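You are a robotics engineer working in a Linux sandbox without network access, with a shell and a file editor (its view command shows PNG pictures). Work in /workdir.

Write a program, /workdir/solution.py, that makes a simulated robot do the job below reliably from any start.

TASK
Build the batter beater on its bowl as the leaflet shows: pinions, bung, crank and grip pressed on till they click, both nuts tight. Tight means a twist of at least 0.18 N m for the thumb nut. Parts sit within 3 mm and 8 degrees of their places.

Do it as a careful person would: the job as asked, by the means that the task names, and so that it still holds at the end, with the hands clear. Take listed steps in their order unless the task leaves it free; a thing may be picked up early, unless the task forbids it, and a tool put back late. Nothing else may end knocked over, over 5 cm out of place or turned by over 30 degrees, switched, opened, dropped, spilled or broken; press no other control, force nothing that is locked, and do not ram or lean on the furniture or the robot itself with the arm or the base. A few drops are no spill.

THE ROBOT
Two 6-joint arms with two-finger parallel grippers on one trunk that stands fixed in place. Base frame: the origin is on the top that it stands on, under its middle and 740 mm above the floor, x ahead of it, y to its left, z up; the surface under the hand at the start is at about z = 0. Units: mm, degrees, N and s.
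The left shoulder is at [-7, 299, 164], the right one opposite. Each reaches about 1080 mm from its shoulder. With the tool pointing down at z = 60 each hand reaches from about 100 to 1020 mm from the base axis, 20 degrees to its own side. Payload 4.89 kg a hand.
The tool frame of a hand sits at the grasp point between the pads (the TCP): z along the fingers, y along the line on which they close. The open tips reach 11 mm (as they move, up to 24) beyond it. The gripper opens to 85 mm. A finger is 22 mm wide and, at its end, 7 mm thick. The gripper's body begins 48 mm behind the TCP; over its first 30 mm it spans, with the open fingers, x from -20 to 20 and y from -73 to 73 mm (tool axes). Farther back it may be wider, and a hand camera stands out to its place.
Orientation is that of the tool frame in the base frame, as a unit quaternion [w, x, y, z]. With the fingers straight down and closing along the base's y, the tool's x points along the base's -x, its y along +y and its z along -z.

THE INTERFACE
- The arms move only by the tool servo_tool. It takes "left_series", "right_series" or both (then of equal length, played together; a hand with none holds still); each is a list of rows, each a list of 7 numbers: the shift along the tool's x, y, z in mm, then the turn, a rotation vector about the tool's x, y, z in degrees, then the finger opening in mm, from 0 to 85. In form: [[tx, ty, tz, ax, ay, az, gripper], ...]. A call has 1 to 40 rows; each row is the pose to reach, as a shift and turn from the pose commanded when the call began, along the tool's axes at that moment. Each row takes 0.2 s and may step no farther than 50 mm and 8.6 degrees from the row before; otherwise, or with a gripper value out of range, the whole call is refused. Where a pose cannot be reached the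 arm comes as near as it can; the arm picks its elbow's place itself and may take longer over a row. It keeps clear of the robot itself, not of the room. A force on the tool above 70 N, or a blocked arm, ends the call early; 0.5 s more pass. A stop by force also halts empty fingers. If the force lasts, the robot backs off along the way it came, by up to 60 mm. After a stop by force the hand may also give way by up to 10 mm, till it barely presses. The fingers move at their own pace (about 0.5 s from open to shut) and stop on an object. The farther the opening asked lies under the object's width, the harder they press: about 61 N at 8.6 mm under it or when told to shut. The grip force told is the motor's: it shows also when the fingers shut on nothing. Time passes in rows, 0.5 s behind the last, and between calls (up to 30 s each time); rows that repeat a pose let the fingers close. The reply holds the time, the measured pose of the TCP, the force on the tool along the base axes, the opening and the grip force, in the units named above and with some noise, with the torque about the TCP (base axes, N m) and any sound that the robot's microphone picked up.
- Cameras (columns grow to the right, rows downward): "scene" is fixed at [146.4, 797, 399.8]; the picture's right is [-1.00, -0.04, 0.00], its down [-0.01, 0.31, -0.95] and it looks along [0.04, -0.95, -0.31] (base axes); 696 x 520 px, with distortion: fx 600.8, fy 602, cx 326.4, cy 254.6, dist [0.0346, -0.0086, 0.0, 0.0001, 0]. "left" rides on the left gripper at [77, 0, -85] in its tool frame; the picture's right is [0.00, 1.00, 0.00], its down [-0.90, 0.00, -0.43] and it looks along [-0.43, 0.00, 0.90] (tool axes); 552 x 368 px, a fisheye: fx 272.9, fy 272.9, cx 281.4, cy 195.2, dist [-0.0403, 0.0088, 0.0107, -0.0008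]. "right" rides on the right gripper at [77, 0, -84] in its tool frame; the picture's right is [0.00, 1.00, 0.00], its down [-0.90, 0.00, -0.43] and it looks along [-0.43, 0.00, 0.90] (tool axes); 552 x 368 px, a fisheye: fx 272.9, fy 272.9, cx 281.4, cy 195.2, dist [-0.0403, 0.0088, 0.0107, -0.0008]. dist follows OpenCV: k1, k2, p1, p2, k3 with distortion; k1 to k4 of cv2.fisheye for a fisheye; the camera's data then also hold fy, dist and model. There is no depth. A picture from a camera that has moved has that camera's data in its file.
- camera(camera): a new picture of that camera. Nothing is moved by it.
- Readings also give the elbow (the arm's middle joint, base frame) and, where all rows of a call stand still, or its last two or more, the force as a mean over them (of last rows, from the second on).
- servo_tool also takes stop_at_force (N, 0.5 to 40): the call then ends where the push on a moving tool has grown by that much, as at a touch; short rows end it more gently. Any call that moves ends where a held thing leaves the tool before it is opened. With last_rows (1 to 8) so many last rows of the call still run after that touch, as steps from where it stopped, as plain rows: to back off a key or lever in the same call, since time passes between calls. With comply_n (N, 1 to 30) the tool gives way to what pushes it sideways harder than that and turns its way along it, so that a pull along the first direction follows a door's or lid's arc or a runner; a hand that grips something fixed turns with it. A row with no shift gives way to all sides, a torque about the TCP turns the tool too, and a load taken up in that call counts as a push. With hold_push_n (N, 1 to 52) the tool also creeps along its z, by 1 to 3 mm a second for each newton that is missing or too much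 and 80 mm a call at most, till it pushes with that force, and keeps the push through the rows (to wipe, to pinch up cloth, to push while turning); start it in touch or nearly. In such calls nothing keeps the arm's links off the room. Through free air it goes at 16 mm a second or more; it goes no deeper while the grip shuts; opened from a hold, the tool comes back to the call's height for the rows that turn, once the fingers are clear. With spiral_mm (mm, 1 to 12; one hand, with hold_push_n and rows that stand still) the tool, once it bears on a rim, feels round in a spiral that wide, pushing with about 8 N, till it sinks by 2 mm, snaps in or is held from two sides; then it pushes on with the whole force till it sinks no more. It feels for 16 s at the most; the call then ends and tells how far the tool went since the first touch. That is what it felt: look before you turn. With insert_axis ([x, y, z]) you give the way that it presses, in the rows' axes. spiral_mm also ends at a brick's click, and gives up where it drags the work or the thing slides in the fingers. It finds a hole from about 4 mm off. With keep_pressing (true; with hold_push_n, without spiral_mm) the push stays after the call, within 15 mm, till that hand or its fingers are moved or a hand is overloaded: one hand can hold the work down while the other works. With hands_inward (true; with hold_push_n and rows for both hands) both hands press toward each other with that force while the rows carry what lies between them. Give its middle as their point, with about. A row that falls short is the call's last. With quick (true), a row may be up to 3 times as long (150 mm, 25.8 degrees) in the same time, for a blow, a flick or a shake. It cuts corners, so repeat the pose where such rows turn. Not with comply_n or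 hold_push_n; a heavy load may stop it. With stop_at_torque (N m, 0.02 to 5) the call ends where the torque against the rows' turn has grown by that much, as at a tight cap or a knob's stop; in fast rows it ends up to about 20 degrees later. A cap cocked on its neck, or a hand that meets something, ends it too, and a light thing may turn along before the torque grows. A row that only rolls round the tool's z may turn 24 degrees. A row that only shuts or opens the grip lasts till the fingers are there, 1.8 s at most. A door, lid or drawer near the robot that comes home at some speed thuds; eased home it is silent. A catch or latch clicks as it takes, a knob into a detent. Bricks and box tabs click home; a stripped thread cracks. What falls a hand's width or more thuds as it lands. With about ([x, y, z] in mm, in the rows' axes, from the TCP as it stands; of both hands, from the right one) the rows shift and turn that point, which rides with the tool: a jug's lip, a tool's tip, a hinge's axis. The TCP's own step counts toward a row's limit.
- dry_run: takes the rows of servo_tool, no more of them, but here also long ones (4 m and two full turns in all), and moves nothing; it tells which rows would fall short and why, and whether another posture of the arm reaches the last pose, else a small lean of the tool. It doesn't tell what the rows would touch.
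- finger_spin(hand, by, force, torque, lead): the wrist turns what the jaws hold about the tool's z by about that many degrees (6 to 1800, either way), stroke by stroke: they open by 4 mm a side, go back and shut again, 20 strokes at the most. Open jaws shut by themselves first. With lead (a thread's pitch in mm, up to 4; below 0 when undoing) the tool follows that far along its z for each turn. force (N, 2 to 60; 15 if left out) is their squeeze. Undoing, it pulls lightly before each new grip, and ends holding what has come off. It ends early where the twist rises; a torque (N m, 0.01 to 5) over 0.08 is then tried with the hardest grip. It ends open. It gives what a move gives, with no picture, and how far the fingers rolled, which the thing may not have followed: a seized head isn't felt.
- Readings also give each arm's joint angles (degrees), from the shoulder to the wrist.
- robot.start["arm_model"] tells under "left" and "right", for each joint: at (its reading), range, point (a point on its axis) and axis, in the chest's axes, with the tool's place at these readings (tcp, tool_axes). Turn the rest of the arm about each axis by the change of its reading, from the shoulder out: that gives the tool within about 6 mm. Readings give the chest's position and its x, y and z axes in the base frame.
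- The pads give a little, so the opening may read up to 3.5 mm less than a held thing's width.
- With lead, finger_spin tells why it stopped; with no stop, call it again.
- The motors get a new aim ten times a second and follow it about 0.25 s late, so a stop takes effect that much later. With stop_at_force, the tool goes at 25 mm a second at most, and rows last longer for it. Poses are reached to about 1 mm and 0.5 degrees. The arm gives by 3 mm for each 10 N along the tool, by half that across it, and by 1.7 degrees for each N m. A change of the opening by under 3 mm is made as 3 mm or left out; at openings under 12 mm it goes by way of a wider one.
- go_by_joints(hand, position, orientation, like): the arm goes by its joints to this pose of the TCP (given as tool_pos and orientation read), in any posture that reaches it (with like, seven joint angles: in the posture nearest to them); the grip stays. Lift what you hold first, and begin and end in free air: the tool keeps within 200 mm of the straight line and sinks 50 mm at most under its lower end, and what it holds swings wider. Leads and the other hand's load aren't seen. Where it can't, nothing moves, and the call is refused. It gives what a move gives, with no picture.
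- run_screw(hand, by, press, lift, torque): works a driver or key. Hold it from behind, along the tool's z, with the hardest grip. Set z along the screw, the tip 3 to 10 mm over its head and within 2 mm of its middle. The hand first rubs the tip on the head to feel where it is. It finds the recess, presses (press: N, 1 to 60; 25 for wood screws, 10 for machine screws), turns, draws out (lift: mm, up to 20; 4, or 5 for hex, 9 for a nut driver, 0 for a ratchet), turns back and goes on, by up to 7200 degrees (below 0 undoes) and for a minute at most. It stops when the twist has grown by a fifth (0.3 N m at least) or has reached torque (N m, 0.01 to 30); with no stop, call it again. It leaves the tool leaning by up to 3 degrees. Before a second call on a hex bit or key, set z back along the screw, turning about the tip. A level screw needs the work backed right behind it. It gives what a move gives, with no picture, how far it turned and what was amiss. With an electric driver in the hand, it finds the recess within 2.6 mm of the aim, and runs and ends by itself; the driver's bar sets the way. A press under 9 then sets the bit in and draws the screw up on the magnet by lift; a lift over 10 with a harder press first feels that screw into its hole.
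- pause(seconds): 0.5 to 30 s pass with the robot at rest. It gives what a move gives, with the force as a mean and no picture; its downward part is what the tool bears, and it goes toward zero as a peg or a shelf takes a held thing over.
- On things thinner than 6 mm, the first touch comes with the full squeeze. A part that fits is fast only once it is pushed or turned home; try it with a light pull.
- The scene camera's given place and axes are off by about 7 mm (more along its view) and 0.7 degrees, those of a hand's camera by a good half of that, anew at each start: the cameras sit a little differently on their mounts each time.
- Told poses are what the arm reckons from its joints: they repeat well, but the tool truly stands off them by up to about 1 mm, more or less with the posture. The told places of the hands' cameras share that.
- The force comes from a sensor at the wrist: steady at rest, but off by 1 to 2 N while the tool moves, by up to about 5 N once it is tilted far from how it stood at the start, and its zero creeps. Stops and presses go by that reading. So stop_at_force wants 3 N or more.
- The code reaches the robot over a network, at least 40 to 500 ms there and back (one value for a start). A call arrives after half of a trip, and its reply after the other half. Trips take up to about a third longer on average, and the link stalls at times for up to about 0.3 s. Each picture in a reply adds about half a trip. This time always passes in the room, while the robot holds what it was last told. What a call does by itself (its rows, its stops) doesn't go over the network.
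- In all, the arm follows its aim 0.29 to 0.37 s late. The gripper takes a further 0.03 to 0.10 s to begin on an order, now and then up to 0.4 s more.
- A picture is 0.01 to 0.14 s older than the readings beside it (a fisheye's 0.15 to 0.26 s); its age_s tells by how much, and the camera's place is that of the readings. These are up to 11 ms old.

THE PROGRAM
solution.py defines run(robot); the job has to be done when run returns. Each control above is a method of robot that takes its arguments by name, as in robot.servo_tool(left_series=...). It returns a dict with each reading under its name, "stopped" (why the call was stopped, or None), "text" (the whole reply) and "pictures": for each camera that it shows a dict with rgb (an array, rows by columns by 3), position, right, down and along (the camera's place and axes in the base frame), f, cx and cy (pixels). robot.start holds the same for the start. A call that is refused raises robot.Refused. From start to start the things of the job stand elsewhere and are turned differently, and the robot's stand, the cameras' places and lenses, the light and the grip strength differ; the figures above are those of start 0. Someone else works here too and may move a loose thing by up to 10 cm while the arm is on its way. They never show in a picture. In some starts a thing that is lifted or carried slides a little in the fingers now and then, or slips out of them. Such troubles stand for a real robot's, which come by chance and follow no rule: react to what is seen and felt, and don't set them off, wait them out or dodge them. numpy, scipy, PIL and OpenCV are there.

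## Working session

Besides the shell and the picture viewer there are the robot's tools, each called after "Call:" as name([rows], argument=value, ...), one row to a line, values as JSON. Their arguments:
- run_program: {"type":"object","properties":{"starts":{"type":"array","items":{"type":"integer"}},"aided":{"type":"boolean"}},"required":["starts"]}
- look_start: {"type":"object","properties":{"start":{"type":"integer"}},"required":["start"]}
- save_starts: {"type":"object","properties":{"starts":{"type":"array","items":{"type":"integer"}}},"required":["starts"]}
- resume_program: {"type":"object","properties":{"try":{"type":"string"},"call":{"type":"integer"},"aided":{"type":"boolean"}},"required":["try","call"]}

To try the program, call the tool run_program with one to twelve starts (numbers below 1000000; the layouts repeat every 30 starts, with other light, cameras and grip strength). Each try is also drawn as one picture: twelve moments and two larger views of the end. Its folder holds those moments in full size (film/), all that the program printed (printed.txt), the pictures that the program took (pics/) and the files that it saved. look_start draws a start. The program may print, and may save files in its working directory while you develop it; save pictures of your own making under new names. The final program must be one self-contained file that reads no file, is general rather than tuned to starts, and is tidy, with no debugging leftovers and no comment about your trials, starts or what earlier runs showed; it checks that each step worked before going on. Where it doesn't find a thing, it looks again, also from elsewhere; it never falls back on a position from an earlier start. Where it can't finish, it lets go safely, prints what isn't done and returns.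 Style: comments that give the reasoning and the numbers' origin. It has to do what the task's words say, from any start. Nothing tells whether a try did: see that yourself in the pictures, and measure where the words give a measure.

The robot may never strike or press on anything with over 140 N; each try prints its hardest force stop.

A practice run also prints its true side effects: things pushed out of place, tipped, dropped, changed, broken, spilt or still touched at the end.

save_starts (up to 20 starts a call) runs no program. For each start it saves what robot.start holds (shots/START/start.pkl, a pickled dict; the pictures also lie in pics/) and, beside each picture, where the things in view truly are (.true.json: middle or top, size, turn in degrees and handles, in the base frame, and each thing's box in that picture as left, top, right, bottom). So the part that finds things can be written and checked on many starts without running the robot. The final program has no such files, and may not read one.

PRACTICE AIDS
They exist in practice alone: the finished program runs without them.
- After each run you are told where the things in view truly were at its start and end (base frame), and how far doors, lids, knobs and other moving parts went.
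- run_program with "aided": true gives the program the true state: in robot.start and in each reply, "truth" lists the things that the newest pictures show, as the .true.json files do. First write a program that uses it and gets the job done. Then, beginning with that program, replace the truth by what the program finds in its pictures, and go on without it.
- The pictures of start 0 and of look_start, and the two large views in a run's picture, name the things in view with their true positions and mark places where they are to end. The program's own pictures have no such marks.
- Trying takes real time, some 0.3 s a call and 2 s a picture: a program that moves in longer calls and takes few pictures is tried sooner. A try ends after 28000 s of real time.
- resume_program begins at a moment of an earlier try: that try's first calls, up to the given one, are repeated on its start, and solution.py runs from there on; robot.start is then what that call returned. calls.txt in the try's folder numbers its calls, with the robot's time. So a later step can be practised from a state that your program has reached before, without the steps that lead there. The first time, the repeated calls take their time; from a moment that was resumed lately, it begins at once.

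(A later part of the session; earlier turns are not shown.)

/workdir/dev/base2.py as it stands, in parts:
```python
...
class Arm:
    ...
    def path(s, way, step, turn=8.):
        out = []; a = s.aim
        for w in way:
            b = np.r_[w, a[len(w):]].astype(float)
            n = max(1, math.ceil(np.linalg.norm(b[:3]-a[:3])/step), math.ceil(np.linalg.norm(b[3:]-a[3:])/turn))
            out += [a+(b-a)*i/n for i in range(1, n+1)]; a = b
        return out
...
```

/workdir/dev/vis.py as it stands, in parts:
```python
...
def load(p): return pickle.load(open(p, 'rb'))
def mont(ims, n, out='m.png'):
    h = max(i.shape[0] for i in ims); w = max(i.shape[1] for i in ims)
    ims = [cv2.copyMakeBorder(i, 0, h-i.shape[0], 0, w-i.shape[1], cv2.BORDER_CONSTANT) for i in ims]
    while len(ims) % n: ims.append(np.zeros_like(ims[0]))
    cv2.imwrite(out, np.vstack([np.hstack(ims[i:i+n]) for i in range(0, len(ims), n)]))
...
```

View /workdir/m.png

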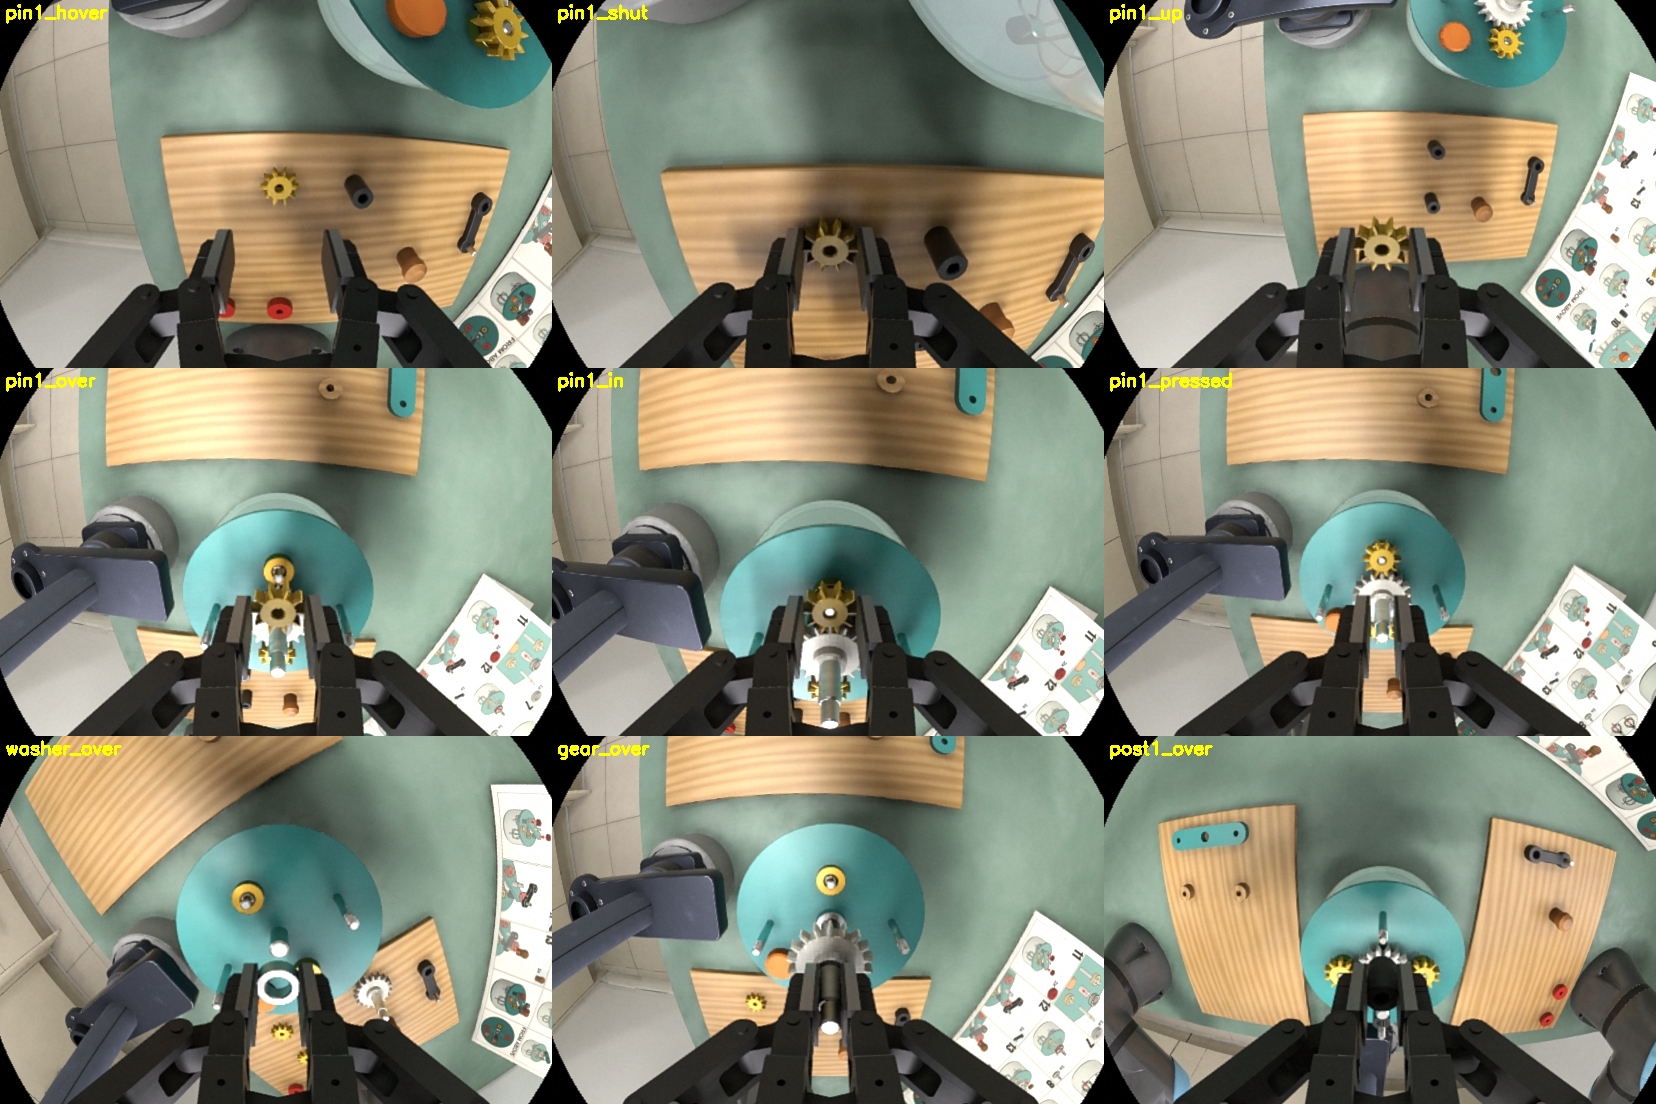

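```bash
cd /workdir && ls && ls dev runs shots | head -100 && cat dev/base2.py dev/aid.py
```

```text
dev
m.png
m2.png
pics
runs
shots
solution.py
start0
dev:
a1.py
a2.py
a3.py
aid.py
base.py
base2.py
cal_005r.json
cal_006_start11.json
cal_007_start14.json
e1.py
e2.py
e3.py
e4.py
g1.py
g2.py
g3.py
geo.py
m.py
show.py
vis.py

runs:
002_start1
004_start4
005_start11
006_start11
007_start14
008_start14
009_start0
010_start0
011_start0
012_start0
013_start0
014_start0
015_start0
016_start0
017_start0
018_start0
019_start0

shots:
0
1
10
11
12
13
14
15
16
17
18
19
2
20
21
22
23
24
25
26
27
28
29
3
4
5
6
7
8
9
import math, time, pickle
import numpy as np, cv2
from scipy.spatial.transform import Rotation as Rot

def quat2R(q): return Rot.from_quat([q[1], q[2], q[3], q[0]]).as_matrix()
DOWN = np.diag([-1., 1., -1.])
def att(a): return Rot.from_euler('ZYX', [a[0], -a[1], a[2]], degrees=True).as_matrix() @ DOWN
def angles(R, near):
    y, p, r = Rot.from_matrix(R @ DOWN).as_euler('ZYX', degrees=True)
    return np.array([near+(y-near+180) % 360-180, -p, r])
def unit(a): return np.array([math.cos(math.radians(a)), math.sin(math.radians(a))])
SKIP = ('text', 'pictures', 'truth', 'chest axes', 'chest position', 'stopped')
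class Arm:
    def __init__(s, robot, h, yaw=0):
        s.r, s.h = robot, h; s.aim = np.array([0, 0, 0, yaw, 0, 0.]); s.things = []
        s.read(robot.start); s.aim = s.pose.copy(); s.opening = 0. if robot.start[h+'_gripper_force'] > 10 else min(85., s.gap)
    def read(s, rep):
        h = s.h; s.rep = rep
        s.pose = np.r_[rep[h+'_tool_pos'], angles(quat2R(rep[h+'_orientation']), s.aim[3])]
        s.gap = rep[h+'_finger_gap']; s.F = np.array(rep[h+'_force']); s.M = np.array(rep[h+'_moment']); return rep
    def show(s, what):
        rep, h = s.rep, s.h
        extra = {k: v for k, v in rep.items() if k not in SKIP and not k.startswith(('left_', 'right_', 'time')) and 'allow a turn' not in k}
        extra = {k[:14]: (v[:60] if isinstance(v, str) and 'changed by as much' in v else v) for k, v in extra.items()}
        print(f"{rep['time_s']:.1f} {h[0]} {what} err", np.round(s.pose-s.aim, 1).tolist(), 'F', s.F.tolist(), 'M', s.M.tolist(), 'gap', s.gap, rep[h+'_gripper_force'], extra or '', ('STOP '+rep['stopped']) if rep['stopped'] and not extra else '')
    def path(s, way, step, turn=8.):
        out = []; a = s.aim
        for w in way:
            b = np.r_[w, a[len(w):]].astype(float)
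            n = max(1, math.ceil(np.linalg.norm(b[:3]-a[:3])/step), math.ceil(np.linalg.norm(b[3:]-a[3:])/turn))
            out += [a+(b-a)*i/n for i in range(1, n+1)]; a = b
        return out
    def rows(s, path):
        R0 = att(s.aim[3:])
        return [[*map(float, R0.T @ (q[:3]-s.aim[:3])), *map(float, Rot.from_matrix(R0.T @ att(q[3:])).as_rotvec(degrees=True)), float(s.opening)] for q in path]
    def go(s, *way, grip=None, step=40., turn=8., hold=0, **kw):
        if grip is not None: s.opening = grip
        path = s.path(way, step, turn); path += [path[-1]]*hold
        while path:
            n = min(40, next((i for i, q in enumerate(path) if abs(q[3]-s.aim[3]) > 170), 40))
            part, path = path[:n], path[n:]; a = s.aim
            rep = s.read(s.r.servo_tool(**{s.h+'_series': s.rows(part)}, **kw)); s.aim = part[-1]
            if 'hold_push_n' in kw or 'comply_n' in kw:
                s.show(f'press {np.round(s.pose, 1).tolist()} {kw}')
                if 'spiral_mm' in kw or 'comply_n' in kw: s.aim = s.pose.copy()
                else: s.aim[2] = s.pose[2]-0.39*max(0, s.F[2])
                continue
            if rep['stopped']:
                d = s.aim-a; s.aim = a+d*np.clip((s.pose-a) @ d/max(d @ d, 1e-9), 0, 1); path = []
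            s.show(f'go {np.round(s.aim, 1).tolist()}')
            if not rep['stopped'] and np.linalg.norm(s.F) < 4 and np.abs(s.pose-s.aim)[:3].max() > 1.8 and abs(s.aim[2]-a[2]) > 5: s.aim[:3] = s.pose[:3]; print('   resync')
        return rep
    def z(s, z, **kw): return s.go([*s.aim[:2], z], **kw)
    def still(s, n=1, **kw): return s.go(s.aim, hold=n-1, **kw)
    def to(s, xy, z, **kw):
        e = s.pose-s.aim
        return s.go([xy[0]-0.7*e[0], xy[1]-0.7*e[1], z], **kw)
    def can(s, *way):
        t = s.r.dry_run(**{s.h+'_series': s.rows(s.path(way, 80, 30))})['text']; return t.startswith('every')
    def snap(s, name, show=()):
        rep = s.r.camera(camera=s.h); d = dict(rep['pictures'][s.h])
        d['tool'] = s.pose[:3], att(s.pose[3:]); d['gap'] = s.gap
        t = d['truth'] = rep.get('truth'); s.things = (t['things'] if isinstance(t, dict) else t) or []
        pickle.dump(d, open(name+'.pkl', 'wb'))
        for x in s.things:
            if any(k in x['name'] for k in show) and (x['centre'][2] > 60 or x['name'] == 'whisking bowl' or np.hypot(*(s.pose[:2]-x['centre'][:2])) < 30):
                print('      T', x['name'], x['centre'], 'yaw', x['yaw'], 'tilt', x['tilt'], x['foot_top_z'], {k: v for k, v in x.items() if k not in ('name', 'centre', 'yaw', 'tilt', 'foot_top_z', 'size', 'box')} or '')
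    def truth(s, name, near=None):
        c = [t for t in s.things if name in t['name']]
        if near is not None: c.sort(key=lambda t: np.hypot(t['centre'][0]-near[0], t['centre'][1]-near[1]))
        return c[0]
    def park(s):
        k = 1 if s.h == 'left' else -1
        s.go([170, 110*k, 480, -90*k, 0, 0], [100, 120*k, 620], [-20, 170*k, 680], [-130, 240*k, 680])
    def unpark(s):
        k = 1 if s.h == 'left' else -1
        s.go([-20, 170*k, 680, -90*k, 0, 0], [100, 120*k, 620], [170, 110*k, 480])
def rot2(a, v): c, s = unit(a); return np.array([c*v[0]-s*v[1], s*v[0]+c*v[1]])
def pick(a, tag, name, xy, tip, yaw=-90, pitch=0, width=20, bottom=10, grip=0, top=200, fix=None):
    """tip: fingertip height above the part's bottom. returns part bottom in tool frame"""
    R = att([yaw, pitch, 0]); off = -24*R[:, 2]; z = bottom+tip+off[2]; xy = np.array(xy, float)
    a.go([*a.aim[:2], max(top, a.aim[2])], [*xy, top, yaw, pitch, 0], [*(xy+off[:2]), z+75], grip=width+16); a.snap(tag+'_hover', [name])
    pass
    a.to(xy+off[:2], z+30); a.to(xy+off[:2], z, step=15)
    a.still(grip=grip); a.snap(tag+'_shut', [name])
    held = R.T @ (np.r_[xy, bottom]-a.pose[:3]); held[1] = 0
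    a.z(z+20, step=10); a.z(top); a.snap(tag+'_up', [name])
    return held
def deck(a):
    t = a.truth('gear deck'); return np.array(t['centre'][:2], float), t['yaw']+90
def place(a, tag, name, held, local, entry, seat, yaw, press=0, D=None, release=True, err=(0, 0), top=200, side=3):
    pitch = a.aim[4]; C, d = D
    def tcp(z): R = att([yaw+d, pitch, 0]); return np.r_[C+rot2(d, local)+err, z]-R @ held
    p = tcp(entry+30); a.go([*p[:2], max(top, p[2]), yaw+d], p); a.snap(tag+'_over', [name, 'deck'])
    C, d = deck(a); p = tcp(entry+12); a.to(p[:2], p[2], step=10)
    p = tcp(entry+3); a.to(p[:2], p[2], step=5); a.snap(tag+'_near', [name, 'deck'])
    a.z(tcp(seat-3)[2], step=2, stop_at_force=4); print('   bottom at', (a.pose[:3]+att(a.pose[3:]) @ held).round(1), 'seat', seat)
    a.snap(tag+'_in', [name, 'deck'])
    if (a.pose[:3]+att(a.pose[3:]) @ held)[2] > seat+2.5:
        rep = a.still(5, hold_push_n=10); print('   bottom at', (a.pose[:3]+att(a.pose[3:]) @ held).round(1))
    if (a.pose[:3]+att(a.pose[3:]) @ held)[2] > seat+2.5 and not press:
        rep = a.still(5, hold_push_n=10, spiral_mm=3); print('   bottom at', (a.pose[:3]+att(a.pose[3:]) @ held).round(1)); print(rep['text'][rep['text'].find('chest axes'):])
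        a.snap(tag+'_in2', [name, 'deck'])
    if release:
        a.still(grip=a.gap+2*side); a.z(a.aim[2]+70); a.snap(tag+'_done', [name, 'deck'])
    return deck(a)

def tippress(a, tag, name, local, topz, opening, D, yaw=-90):
    C, d = D; xy = C+rot2(d, local)
    a.go([*xy, topz+24+40, yaw+d, 0, 0], grip=opening); a.to(xy, topz+24+8, step=10)
    a.z(topz+24-3, step=2, stop_at_force=4)
    for f in (15, 25, 35, 45, 52):
        rep = a.still(5, hold_push_n=f)
        if 'heard' in rep: break
    a.z(a.pose[2]+6, step=10); a.z(a.pose[2]+60); a.snap(tag+'_pressed', [name, 'deck'])
    return deck(a)

def screw(l, tag, N, z):
    for k in range(14):
        l.go([*N, z, -55], turn=22); l.aim[2] = l.pose[2]; l.still(grip=0); z0 = l.pose[2]
        rep = l.go([*l.aim[:3], -222], turn=20, hold_push_n=6 if k < 2 else 14, stop_at_torque=0.1)
        z = l.pose[2]; l.aim[3] = l.pose[3]
        if rep['stopped']: break
        l.aim[2] = l.pose[2]; l.still(grip=33)
        if k % 3 == 0: l.snap(tag+'_t%d' % k, ['nut'])
    l.snap(tag+'_seat', ['nut', 'deck', 'bowl'])
    for k in range(8):
        l.aim[2] = l.pose[2]
        rep = l.go([*l.aim[:3], l.aim[3]-5], turn=2.5, hold=1, hold_push_n=26)
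        if l.M[2] > 0.27: break
    l.snap(tag+'_tight', ['nut', 'deck', 'bowl'])
    l.aim[2] = l.pose[2]; l.still(grip=33); l.z(l.aim[2]+20); l.z(230); l.snap(tag+'_done', ['nut', 'deck', 'bowl'])
```

```bash
cd /workdir && cat dev/vis.py dev/geo.py dev/m.py dev/show.py; cat dev/a3.py
```

```text
import pickle, numpy as np, cv2
def project(d, P):
    P = np.asarray(P, float) - d['position']
    x, y, z = P @ d['right'], P @ d['down'], P @ d['along']
    r = np.hypot(x, y); th = np.arctan2(r, z); k = d['dist']; t2 = th*th
    s = th*(1+t2*(k[0]+t2*(k[1]+t2*(k[2]+t2*k[3]))))/np.maximum(r, 1e-9)
    return np.stack([d['cx']+d['f']*x*s, d['cy']+d['fy']*y*s], -1)
def rect(d, o, u, v, w, h, s):
    X, Y = np.meshgrid(np.arange(-w/2, w/2, 1/s), np.arange(-h/2, h/2, 1/s))
    P = np.array(o) + X[..., None]*np.array(u) + Y[..., None]*np.array(v)
    m = project(d, P).astype(np.float32)
    return cv2.remap(d['rgb'][..., ::-1], m[..., 0], m[..., 1], cv2.INTER_CUBIC)
def load(p): return pickle.load(open(p, 'rb'))
def mont(ims, n, out='m.png'):
    h = max(i.shape[0] for i in ims); w = max(i.shape[1] for i in ims)
    ims = [cv2.copyMakeBorder(i, 0, h-i.shape[0], 0, w-i.shape[1], cv2.BORDER_CONSTANT) for i in ims]
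    while len(ims) % n: ims.append(np.zeros_like(ims[0]))
    cv2.imwrite(out, np.vstack([np.hstack(ims[i:i+n]) for i in range(0, len(ims), n)]))
def big(d, s=1.2, label=None):
    im = cv2.resize(d['rgb'][..., ::-1], None, fx=s, fy=s, interpolation=cv2.INTER_CUBIC)
    if label: cv2.putText(im, label, (5, 18), 0, 0.6, (0, 255, 255), 2)
    return im
def crop(d, P, half=50, size=480, label=None, gamma=1.0):
    """perspective view aimed at P, half = mm at that distance, world z up"""
    P = np.array(P, float); a = P - d['position']; a /= np.linalg.norm(a)
    u = np.cross(a, [0, 0, 1.]); 
    u = u/np.linalg.norm(u) if np.linalg.norm(u) > 0.15 else -d['right']
    v = np.cross(a, u)
    im = rect(d, P, u, v, 2*half, 2*half, size/(2*half))
    if gamma != 1: im = (255*(im/255.)**gamma).astype(np.uint8)
    if label: cv2.putText(im, label, (5, 18), 0, 0.6, (0, 255, 255), 2)
    return im
"""Geometry measuring: joint edge fit of camera mount + circles."""
import sys; sys.path.insert(0,'/workdir/dev')
from vis import *
from scipy.spatial.transform import Rotation as Rot
from scipy.optimize import least_squares
from scipy.ndimage import map_coordinates
def corr(d, c):
    M = np.stack([d['right'], d['down'], d['along']], 1)
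    U,_,V = np.linalg.svd(M); M = U@V
    e = dict(d); e['position'] = d['position'] + M @ c[:3]
    M = M @ Rot.from_rotvec(c[3:6], degrees=True).as_matrix()
    e['right'], e['down'], e['along'] = M.T
    return e
def prep(d):
    if 'f32' not in d: d['f32'] = cv2.GaussianBlur(d['rgb'].astype(np.float32), (0,0), 0.6)
    return d
def ring(x, y, z, r, n=48):
    a = np.arange(n)*2*np.pi/n
    return np.stack([x+r*np.cos(a), y+r*np.sin(a), z+0*a], 1), np.stack([-np.sin(a), np.cos(a), 0*a], 1)
def search(d, P, T, w):
    uv = project(d, P); t = project(d, P+0.1*T)-uv; t /= np.linalg.norm(t, axis=1)[:,None]
    n = np.stack([t[:,1], -t[:,0]], 1)
    s = np.arange(-w-1, w+1.01, 0.25)
    m = (uv[:,None]+s[None,:,None]*n[:,None]).astype(np.float32)
    prof = sum(cv2.remap(d['f32'], m[...,0]+np.float32(k)*t[:,None,0].astype(np.float32), m[...,1]+np.float32(k)*t[:,None,1].astype(np.float32), cv2.INTER_CUBIC) for k in (-1,0,1))/3
    g = np.linalg.norm(prof[:,4:]-prof[:,:-4], axis=2); s = s[2:-2]
    i = np.clip(np.argmax(g*np.exp(-(s/(1.5*w))**2), 1), 1, len(s)-2); k = np.arange(len(i))
    a, b, c = g[k,i-1], g[k,i], g[k,i+1]
    off = s[i]+0.25*np.clip(0.5*(a-c)/np.minimum(a-2*b+c,-1e-6), -1, 1)
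    ok = (b >= a) & (b >= c) & (b > 5) & (uv[:,0]>20)&(uv[:,0]<530)&(uv[:,1]>3)&(uv[:,1]<(228 if d.get('narrow') else 245))
    return uv+off[:,None]*n, n, ok*np.minimum(b/15, 1)
def bundle(pics, model, p0, free, ws=(6,4,3,2,1.5,1.2), verbose=True, prior=None):
    """p: dict name->value incl. 'c0'..'c5'; model(p, d) -> list of (P,T)"""
    p = dict(p0)
    C = lambda p: np.array([p[f'c{i}'] for i in range(6)])
    for w in ws:
        obs = []
        for d in pics:
            e = corr(prep(d), C(p)); L = model(p, e)
            P = np.vstack([a for a, b in L]); T = np.vstack([b for a, b in L])
            obs.append(search(e, P, T, w))
        def res(x):
            q = dict(p); q.update(zip(free, x)); out = []
            for d, (uv, n, wt) in zip(pics, obs):
                e = corr(d, C(q)); P = np.vstack([a for a, b in model(q, e)])
                out.append(((project(e, P)-uv)*n).sum(1)*wt)
            return np.concatenate(out+[(x-np.array([p0[k] for k in free]))*0.01])
        r = least_squares(res, [p[k] for k in free], loss='cauchy', f_scale=w/4, max_nfev=8)
        p.update(zip(free, r.x))
        if verbose: f = np.abs(r.fun[np.abs(r.fun)>1e-9]); print(w, len(f), np.median(f).round(3), C(p).round(2))
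    return p
import sys; sys.path.insert(0,'/workdir/dev')
from vis import *
run, n, s, *names = sys.argv[1:]
import glob
run = glob.glob(f'/workdir/runs/{run}*')[0]
mont([big(load(f'{run}/{k}.pkl'),float(s),k) for k in names],int(n),'/workdir/m.png')
import sys, re
t = open(sys.argv[1]+'/printed.txt').read()
t = re.sub(r", 'joint angles': \[[^\]]*\]", '', t); t = re.sub(r"'size': \[[^\]]*\], ", '', t)
t = t.replace("'", '').replace('tool_pos: ', 'p').replace('orientation: ', 'q').replace('force: ', 'F').replace('moment: ', 'M').replace('finger_gap: ', 'gap ').replace('gripper_F', 'gf ').replace('time_s: ', 't').replace('name: ', '').replace('centre: ', '').replace('foot_top_z: ', 'z').replace(', ', ' ')
t = re.sub(r'\n    \{', ' {', t)
if len(sys.argv) > 2 and 'q' in sys.argv[2]: t = re.sub(r' q\[[^\]]*\]', '', t)
print(t)
def run(robot):
    l = Arm(robot, 'left', -100); l.aim[4:] = 0, 0; D = np.array([155.7, -13.3]), -1
    l.still(grip=33); l.z(l.aim[2]+20); l.z(220)
    h = pick(l, 'nut1', 'nut', (5, -296), 3, width=26, pitch=5, top=220); D = place(l, 'nut1', 'nut', h, (-46, 0), 138, 135, -90, D=D, top=220)
    N = np.array(l.truth('nut', (110, -13))['centre'][:2]); l.go([*N, 200, -55, 0, 0], grip=33); l.to(N, 175); l.to(N, 162, step=8)
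    screw(l, 'nut1', l.aim[:2].copy(), 162); D = deck(l)
    h = pick(l, 'crank', 'crank', (258, -180), 2, width=20, top=230); D = place(l, 'crank', 'crank', h, (0, 0), 158, 145, -90, D=D, top=230, press=1)
    D = tippress(l, 'crank', 'crank', (0, 0), 161, 12, D)
    h = pick(l, 'grip', 'grip', (185, -238), 14, width=24, top=250); D = place(l, 'grip', 'grip', h, (0, -50), 169, 156, -90, D=D, top=250, press=1)
    D = tippress(l, 'grip', 'grip', (0, -50), 192, 0, D)
    l.go([150, -60, 300]); l.snap('end', ['bowl', 'deck', 'crank', 'grip', 'nut', 'bung'])
```

View /workdir/start0/pics/000_scene.png

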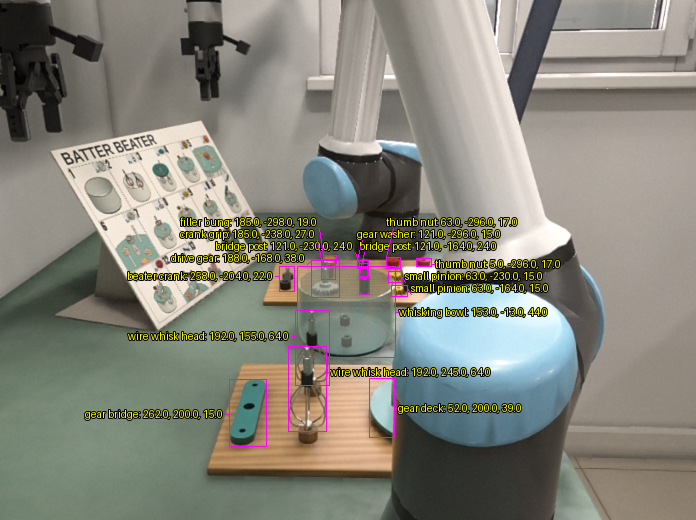

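```bash
cd /workdir && ls runs/009_start0 runs/011_start0 runs/012_start0 runs/013_start0 runs/014_start0 runs/015_start0 runs/019_start0 runs/005_start11 runs/006_start11 runs/007_start14 | tr '\n' ' '; python3 dev/m.py 014 3 1.0 washer_hover washer_shut washer_over washer_near washer_done gear_hover gear_shut gear_over gear_done
```

```text
runs/005_start11: calls.txt film film.png pics printed.txt s0.pkl s1.pkl s2.pkl solution.py v00.pkl v01.pkl v02.pkl v03.pkl v04.pkl v05.pkl v06.pkl v07.pkl v08.pkl v09.pkl v10.pkl v11.pkl v12.pkl v13.pkl v14.pkl v15.pkl v16.pkl v17.pkl v18.pkl v19.pkl v20.pkl v21.pkl v22.pkl v23.pkl v24.pkl v25.pkl v26.pkl v27.pkl v28.pkl v29.pkl v30.pkl v31.pkl  runs/006_start11: calls.txt film film.png pics printed.txt s0.pkl s1.pkl solution.py v00.pkl v01.pkl v02.pkl v03.pkl v04.pkl v05.pkl v06.pkl v07.pkl v08.pkl v09.pkl v10.pkl v11.pkl v12.pkl v13.pkl v14.pkl v15.pkl v16.pkl v17.pkl v18.pkl v19.pkl v20.pkl v21.pkl v22.pkl  runs/007_start14: calls.txt f0.pkl f30.pkl f85.pkl film film.png g0.pkl g30.pkl g85.pkl pics printed.txt solution.py v00.pkl v01.pkl v02.pkl v03.pkl v04.pkl v05.pkl v06.pkl v07.pkl v08.pkl v09.pkl v10.pkl v11.pkl v12.pkl v13.pkl v14.pkl  runs/009_start0: bowl0.pkl calls.txt film film.png pics printed.txt solution.py w0_done.pkl w0_hover.pkl w0_in.pkl w0_open.pkl w0_over.pkl w0_rel.pkl w0_shut.pkl w0_up.pkl w1_done.pkl w1_hover.pkl w1_in.pkl w1_open.pkl w1_over.pkl w1_rel.pkl w1_shut.pkl w1_up.pkl wboth.pkl wboth2.pkl  runs/011_start0: board.pkl cal0.pkl cal1.pkl cal2.pkl cal3.pkl cal4.pkl calls.txt d_done.pkl d_hover.pkl d_in.pkl d_open.pkl d_over.pkl d_over2.pkl d_rel.pkl d_shut.pkl d_up.pkl film film.png pics printed.txt solution.py x.pkl  runs/012_start0: bung_hover.pkl bush0_done.pkl bush0_hover.pkl bush0_in.pkl bush0_near.pkl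 bush0_over.pkl bush0_rel.pkl bush0_shut.pkl bush0_up.pkl bush1_done.pkl bush1_hover.pkl bush1_in.pkl bush1_near.pkl bush1_over.pkl bush1_rel.pkl bush1_shut.pkl bush1_up.pkl calls.txt film film.png pics printed.txt solution.py  runs/013_start0: bung_done.pkl bung_hover.pkl bung_in.pkl bung_near.pkl bung_over.pkl bung_pressed.pkl bung_rel.pkl bung_shut.pkl bung_up.pkl calls.txt film film.png gear_done.pkl gear_hover.pkl gear_in.pkl gear_near.pkl gear_over.pkl gear_rel.pkl gear_shut.pkl gear_up.pkl pics pin0_done.pkl pin0_hover.pkl pin0_in.pkl pin0_near.pkl pin0_over.pkl pin0_pressed.pkl pin0_rel.pkl pin0_shut.pkl pin0_up.pkl pin1_done.pkl pin1_hover.pkl pin1_in.pkl pin1_near.pkl pin1_over.pkl pin1_pressed.pkl pin1_rel.pkl pin1_shut.pkl pin1_up.pkl printed.txt solution.py washer_done.pkl washer_hover.pkl washer_in.pkl washer_near.pkl washer_over.pkl washer_rel.pkl washer_shut.pkl washer_up.pkl  runs/014_start0: calls.txt film film.png gear_done.pkl gear_hover.pkl gear_in.pkl gear_near.pkl gear_over.pkl gear_shut.pkl gear_up.pkl pics pin0_done.pkl pin0_hover.pkl pin0_in.pkl pin0_near.pkl pin0_over.pkl pin0_pressed.pkl pin0_shut.pkl pin0_up.pkl pin1_done.pkl pin1_hover.pkl pin1_in.pkl pin1_near.pkl pin1_over.pkl pin1_pressed.pkl pin1_shut.pkl pin1_up.pkl post0_done.pkl post0_hover.pkl post0_in.pkl post0_near.pkl post0_over.pkl post0_shut.pkl post0_up.pkl post1_done.pkl post1_hover.pkl post1_in.pkl post1_near.pkl post1_over.pkl post1_shut.pkl post1_up.pkl printed.txt solution.py washer_done.pkl washer_hover.pkl washer_in.pkl washer_near.pkl washer_over.pkl washer_shut.pkl washer_up.pkl  runs/015_start0: bridge_done.pkl bridge_hover.pkl bridge_in.pkl bridge_near.pkl bridge_over.pkl bridge_shut.pkl bridge_up.pkl calls.txt film film.png nut0_a.pkl nut0_hover.pkl nut0_in.pkl nut0_near.pkl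 nut0_over.pkl nut0_shut.pkl nut0_up.pkl pics printed.txt solution.py  runs/019_start0: calls.txt crank_done.pkl crank_hover.pkl crank_in.pkl crank_near.pkl crank_over.pkl crank_pressed.pkl crank_shut.pkl crank_up.pkl end.pkl film film.png grip_done.pkl grip_hover.pkl grip_in.pkl grip_near.pkl grip_over.pkl grip_pressed.pkl grip_shut.pkl grip_up.pkl nut1_done.pkl nut1_hover.pkl nut1_in.pkl nut1_near.pkl nut1_over.pkl nut1_seat.pkl nut1_shut.pkl nut1_t0.pkl nut1_tight.pkl nut1_up.pkl pics printed.txt solution.py 
```

View /workdir/m.png

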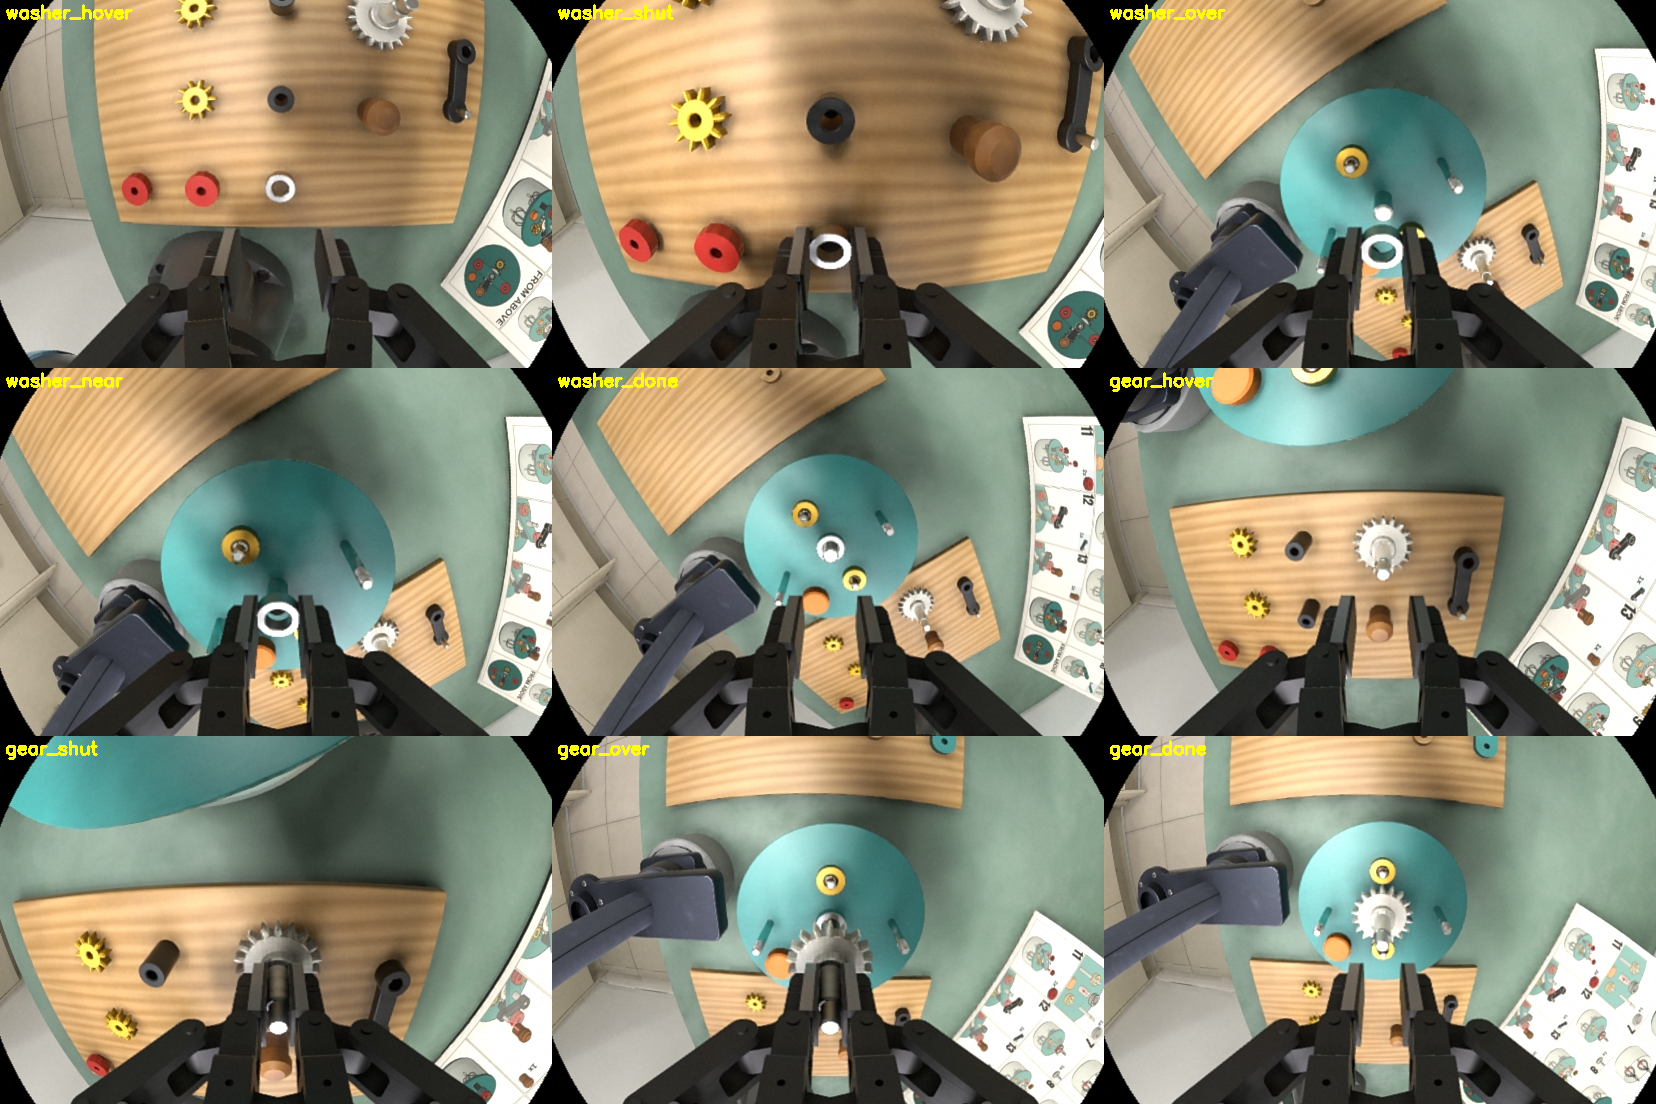

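```bash
cd /workdir && ls shots/0 shots/0/pics; python3 - <<'E'
import sys; sys.path.insert(0,'dev')
from vis import *
ims=[]
for s in range(30):
    d=load(f'shots/{s}/start.pkl')['pictures']['scene']
    im=cv2.resize(d['rgb'][...,::-1],None,fx=0.46,fy=0.46,interpolation=cv2.INTER_AREA)
    cv2.putText(im,str(s),(5,18),0,0.6,(0,255,255),2); ims.append(im)
mont(ims,6)
E
```

```text
shots/0:
pics
start.pkl

shots/0/pics:
000_left.json
000_left.png
000_left.true.json
000_right.json
000_right.png
000_right.true.json
000_scene.json
000_scene.png
000_scene.true.json
```

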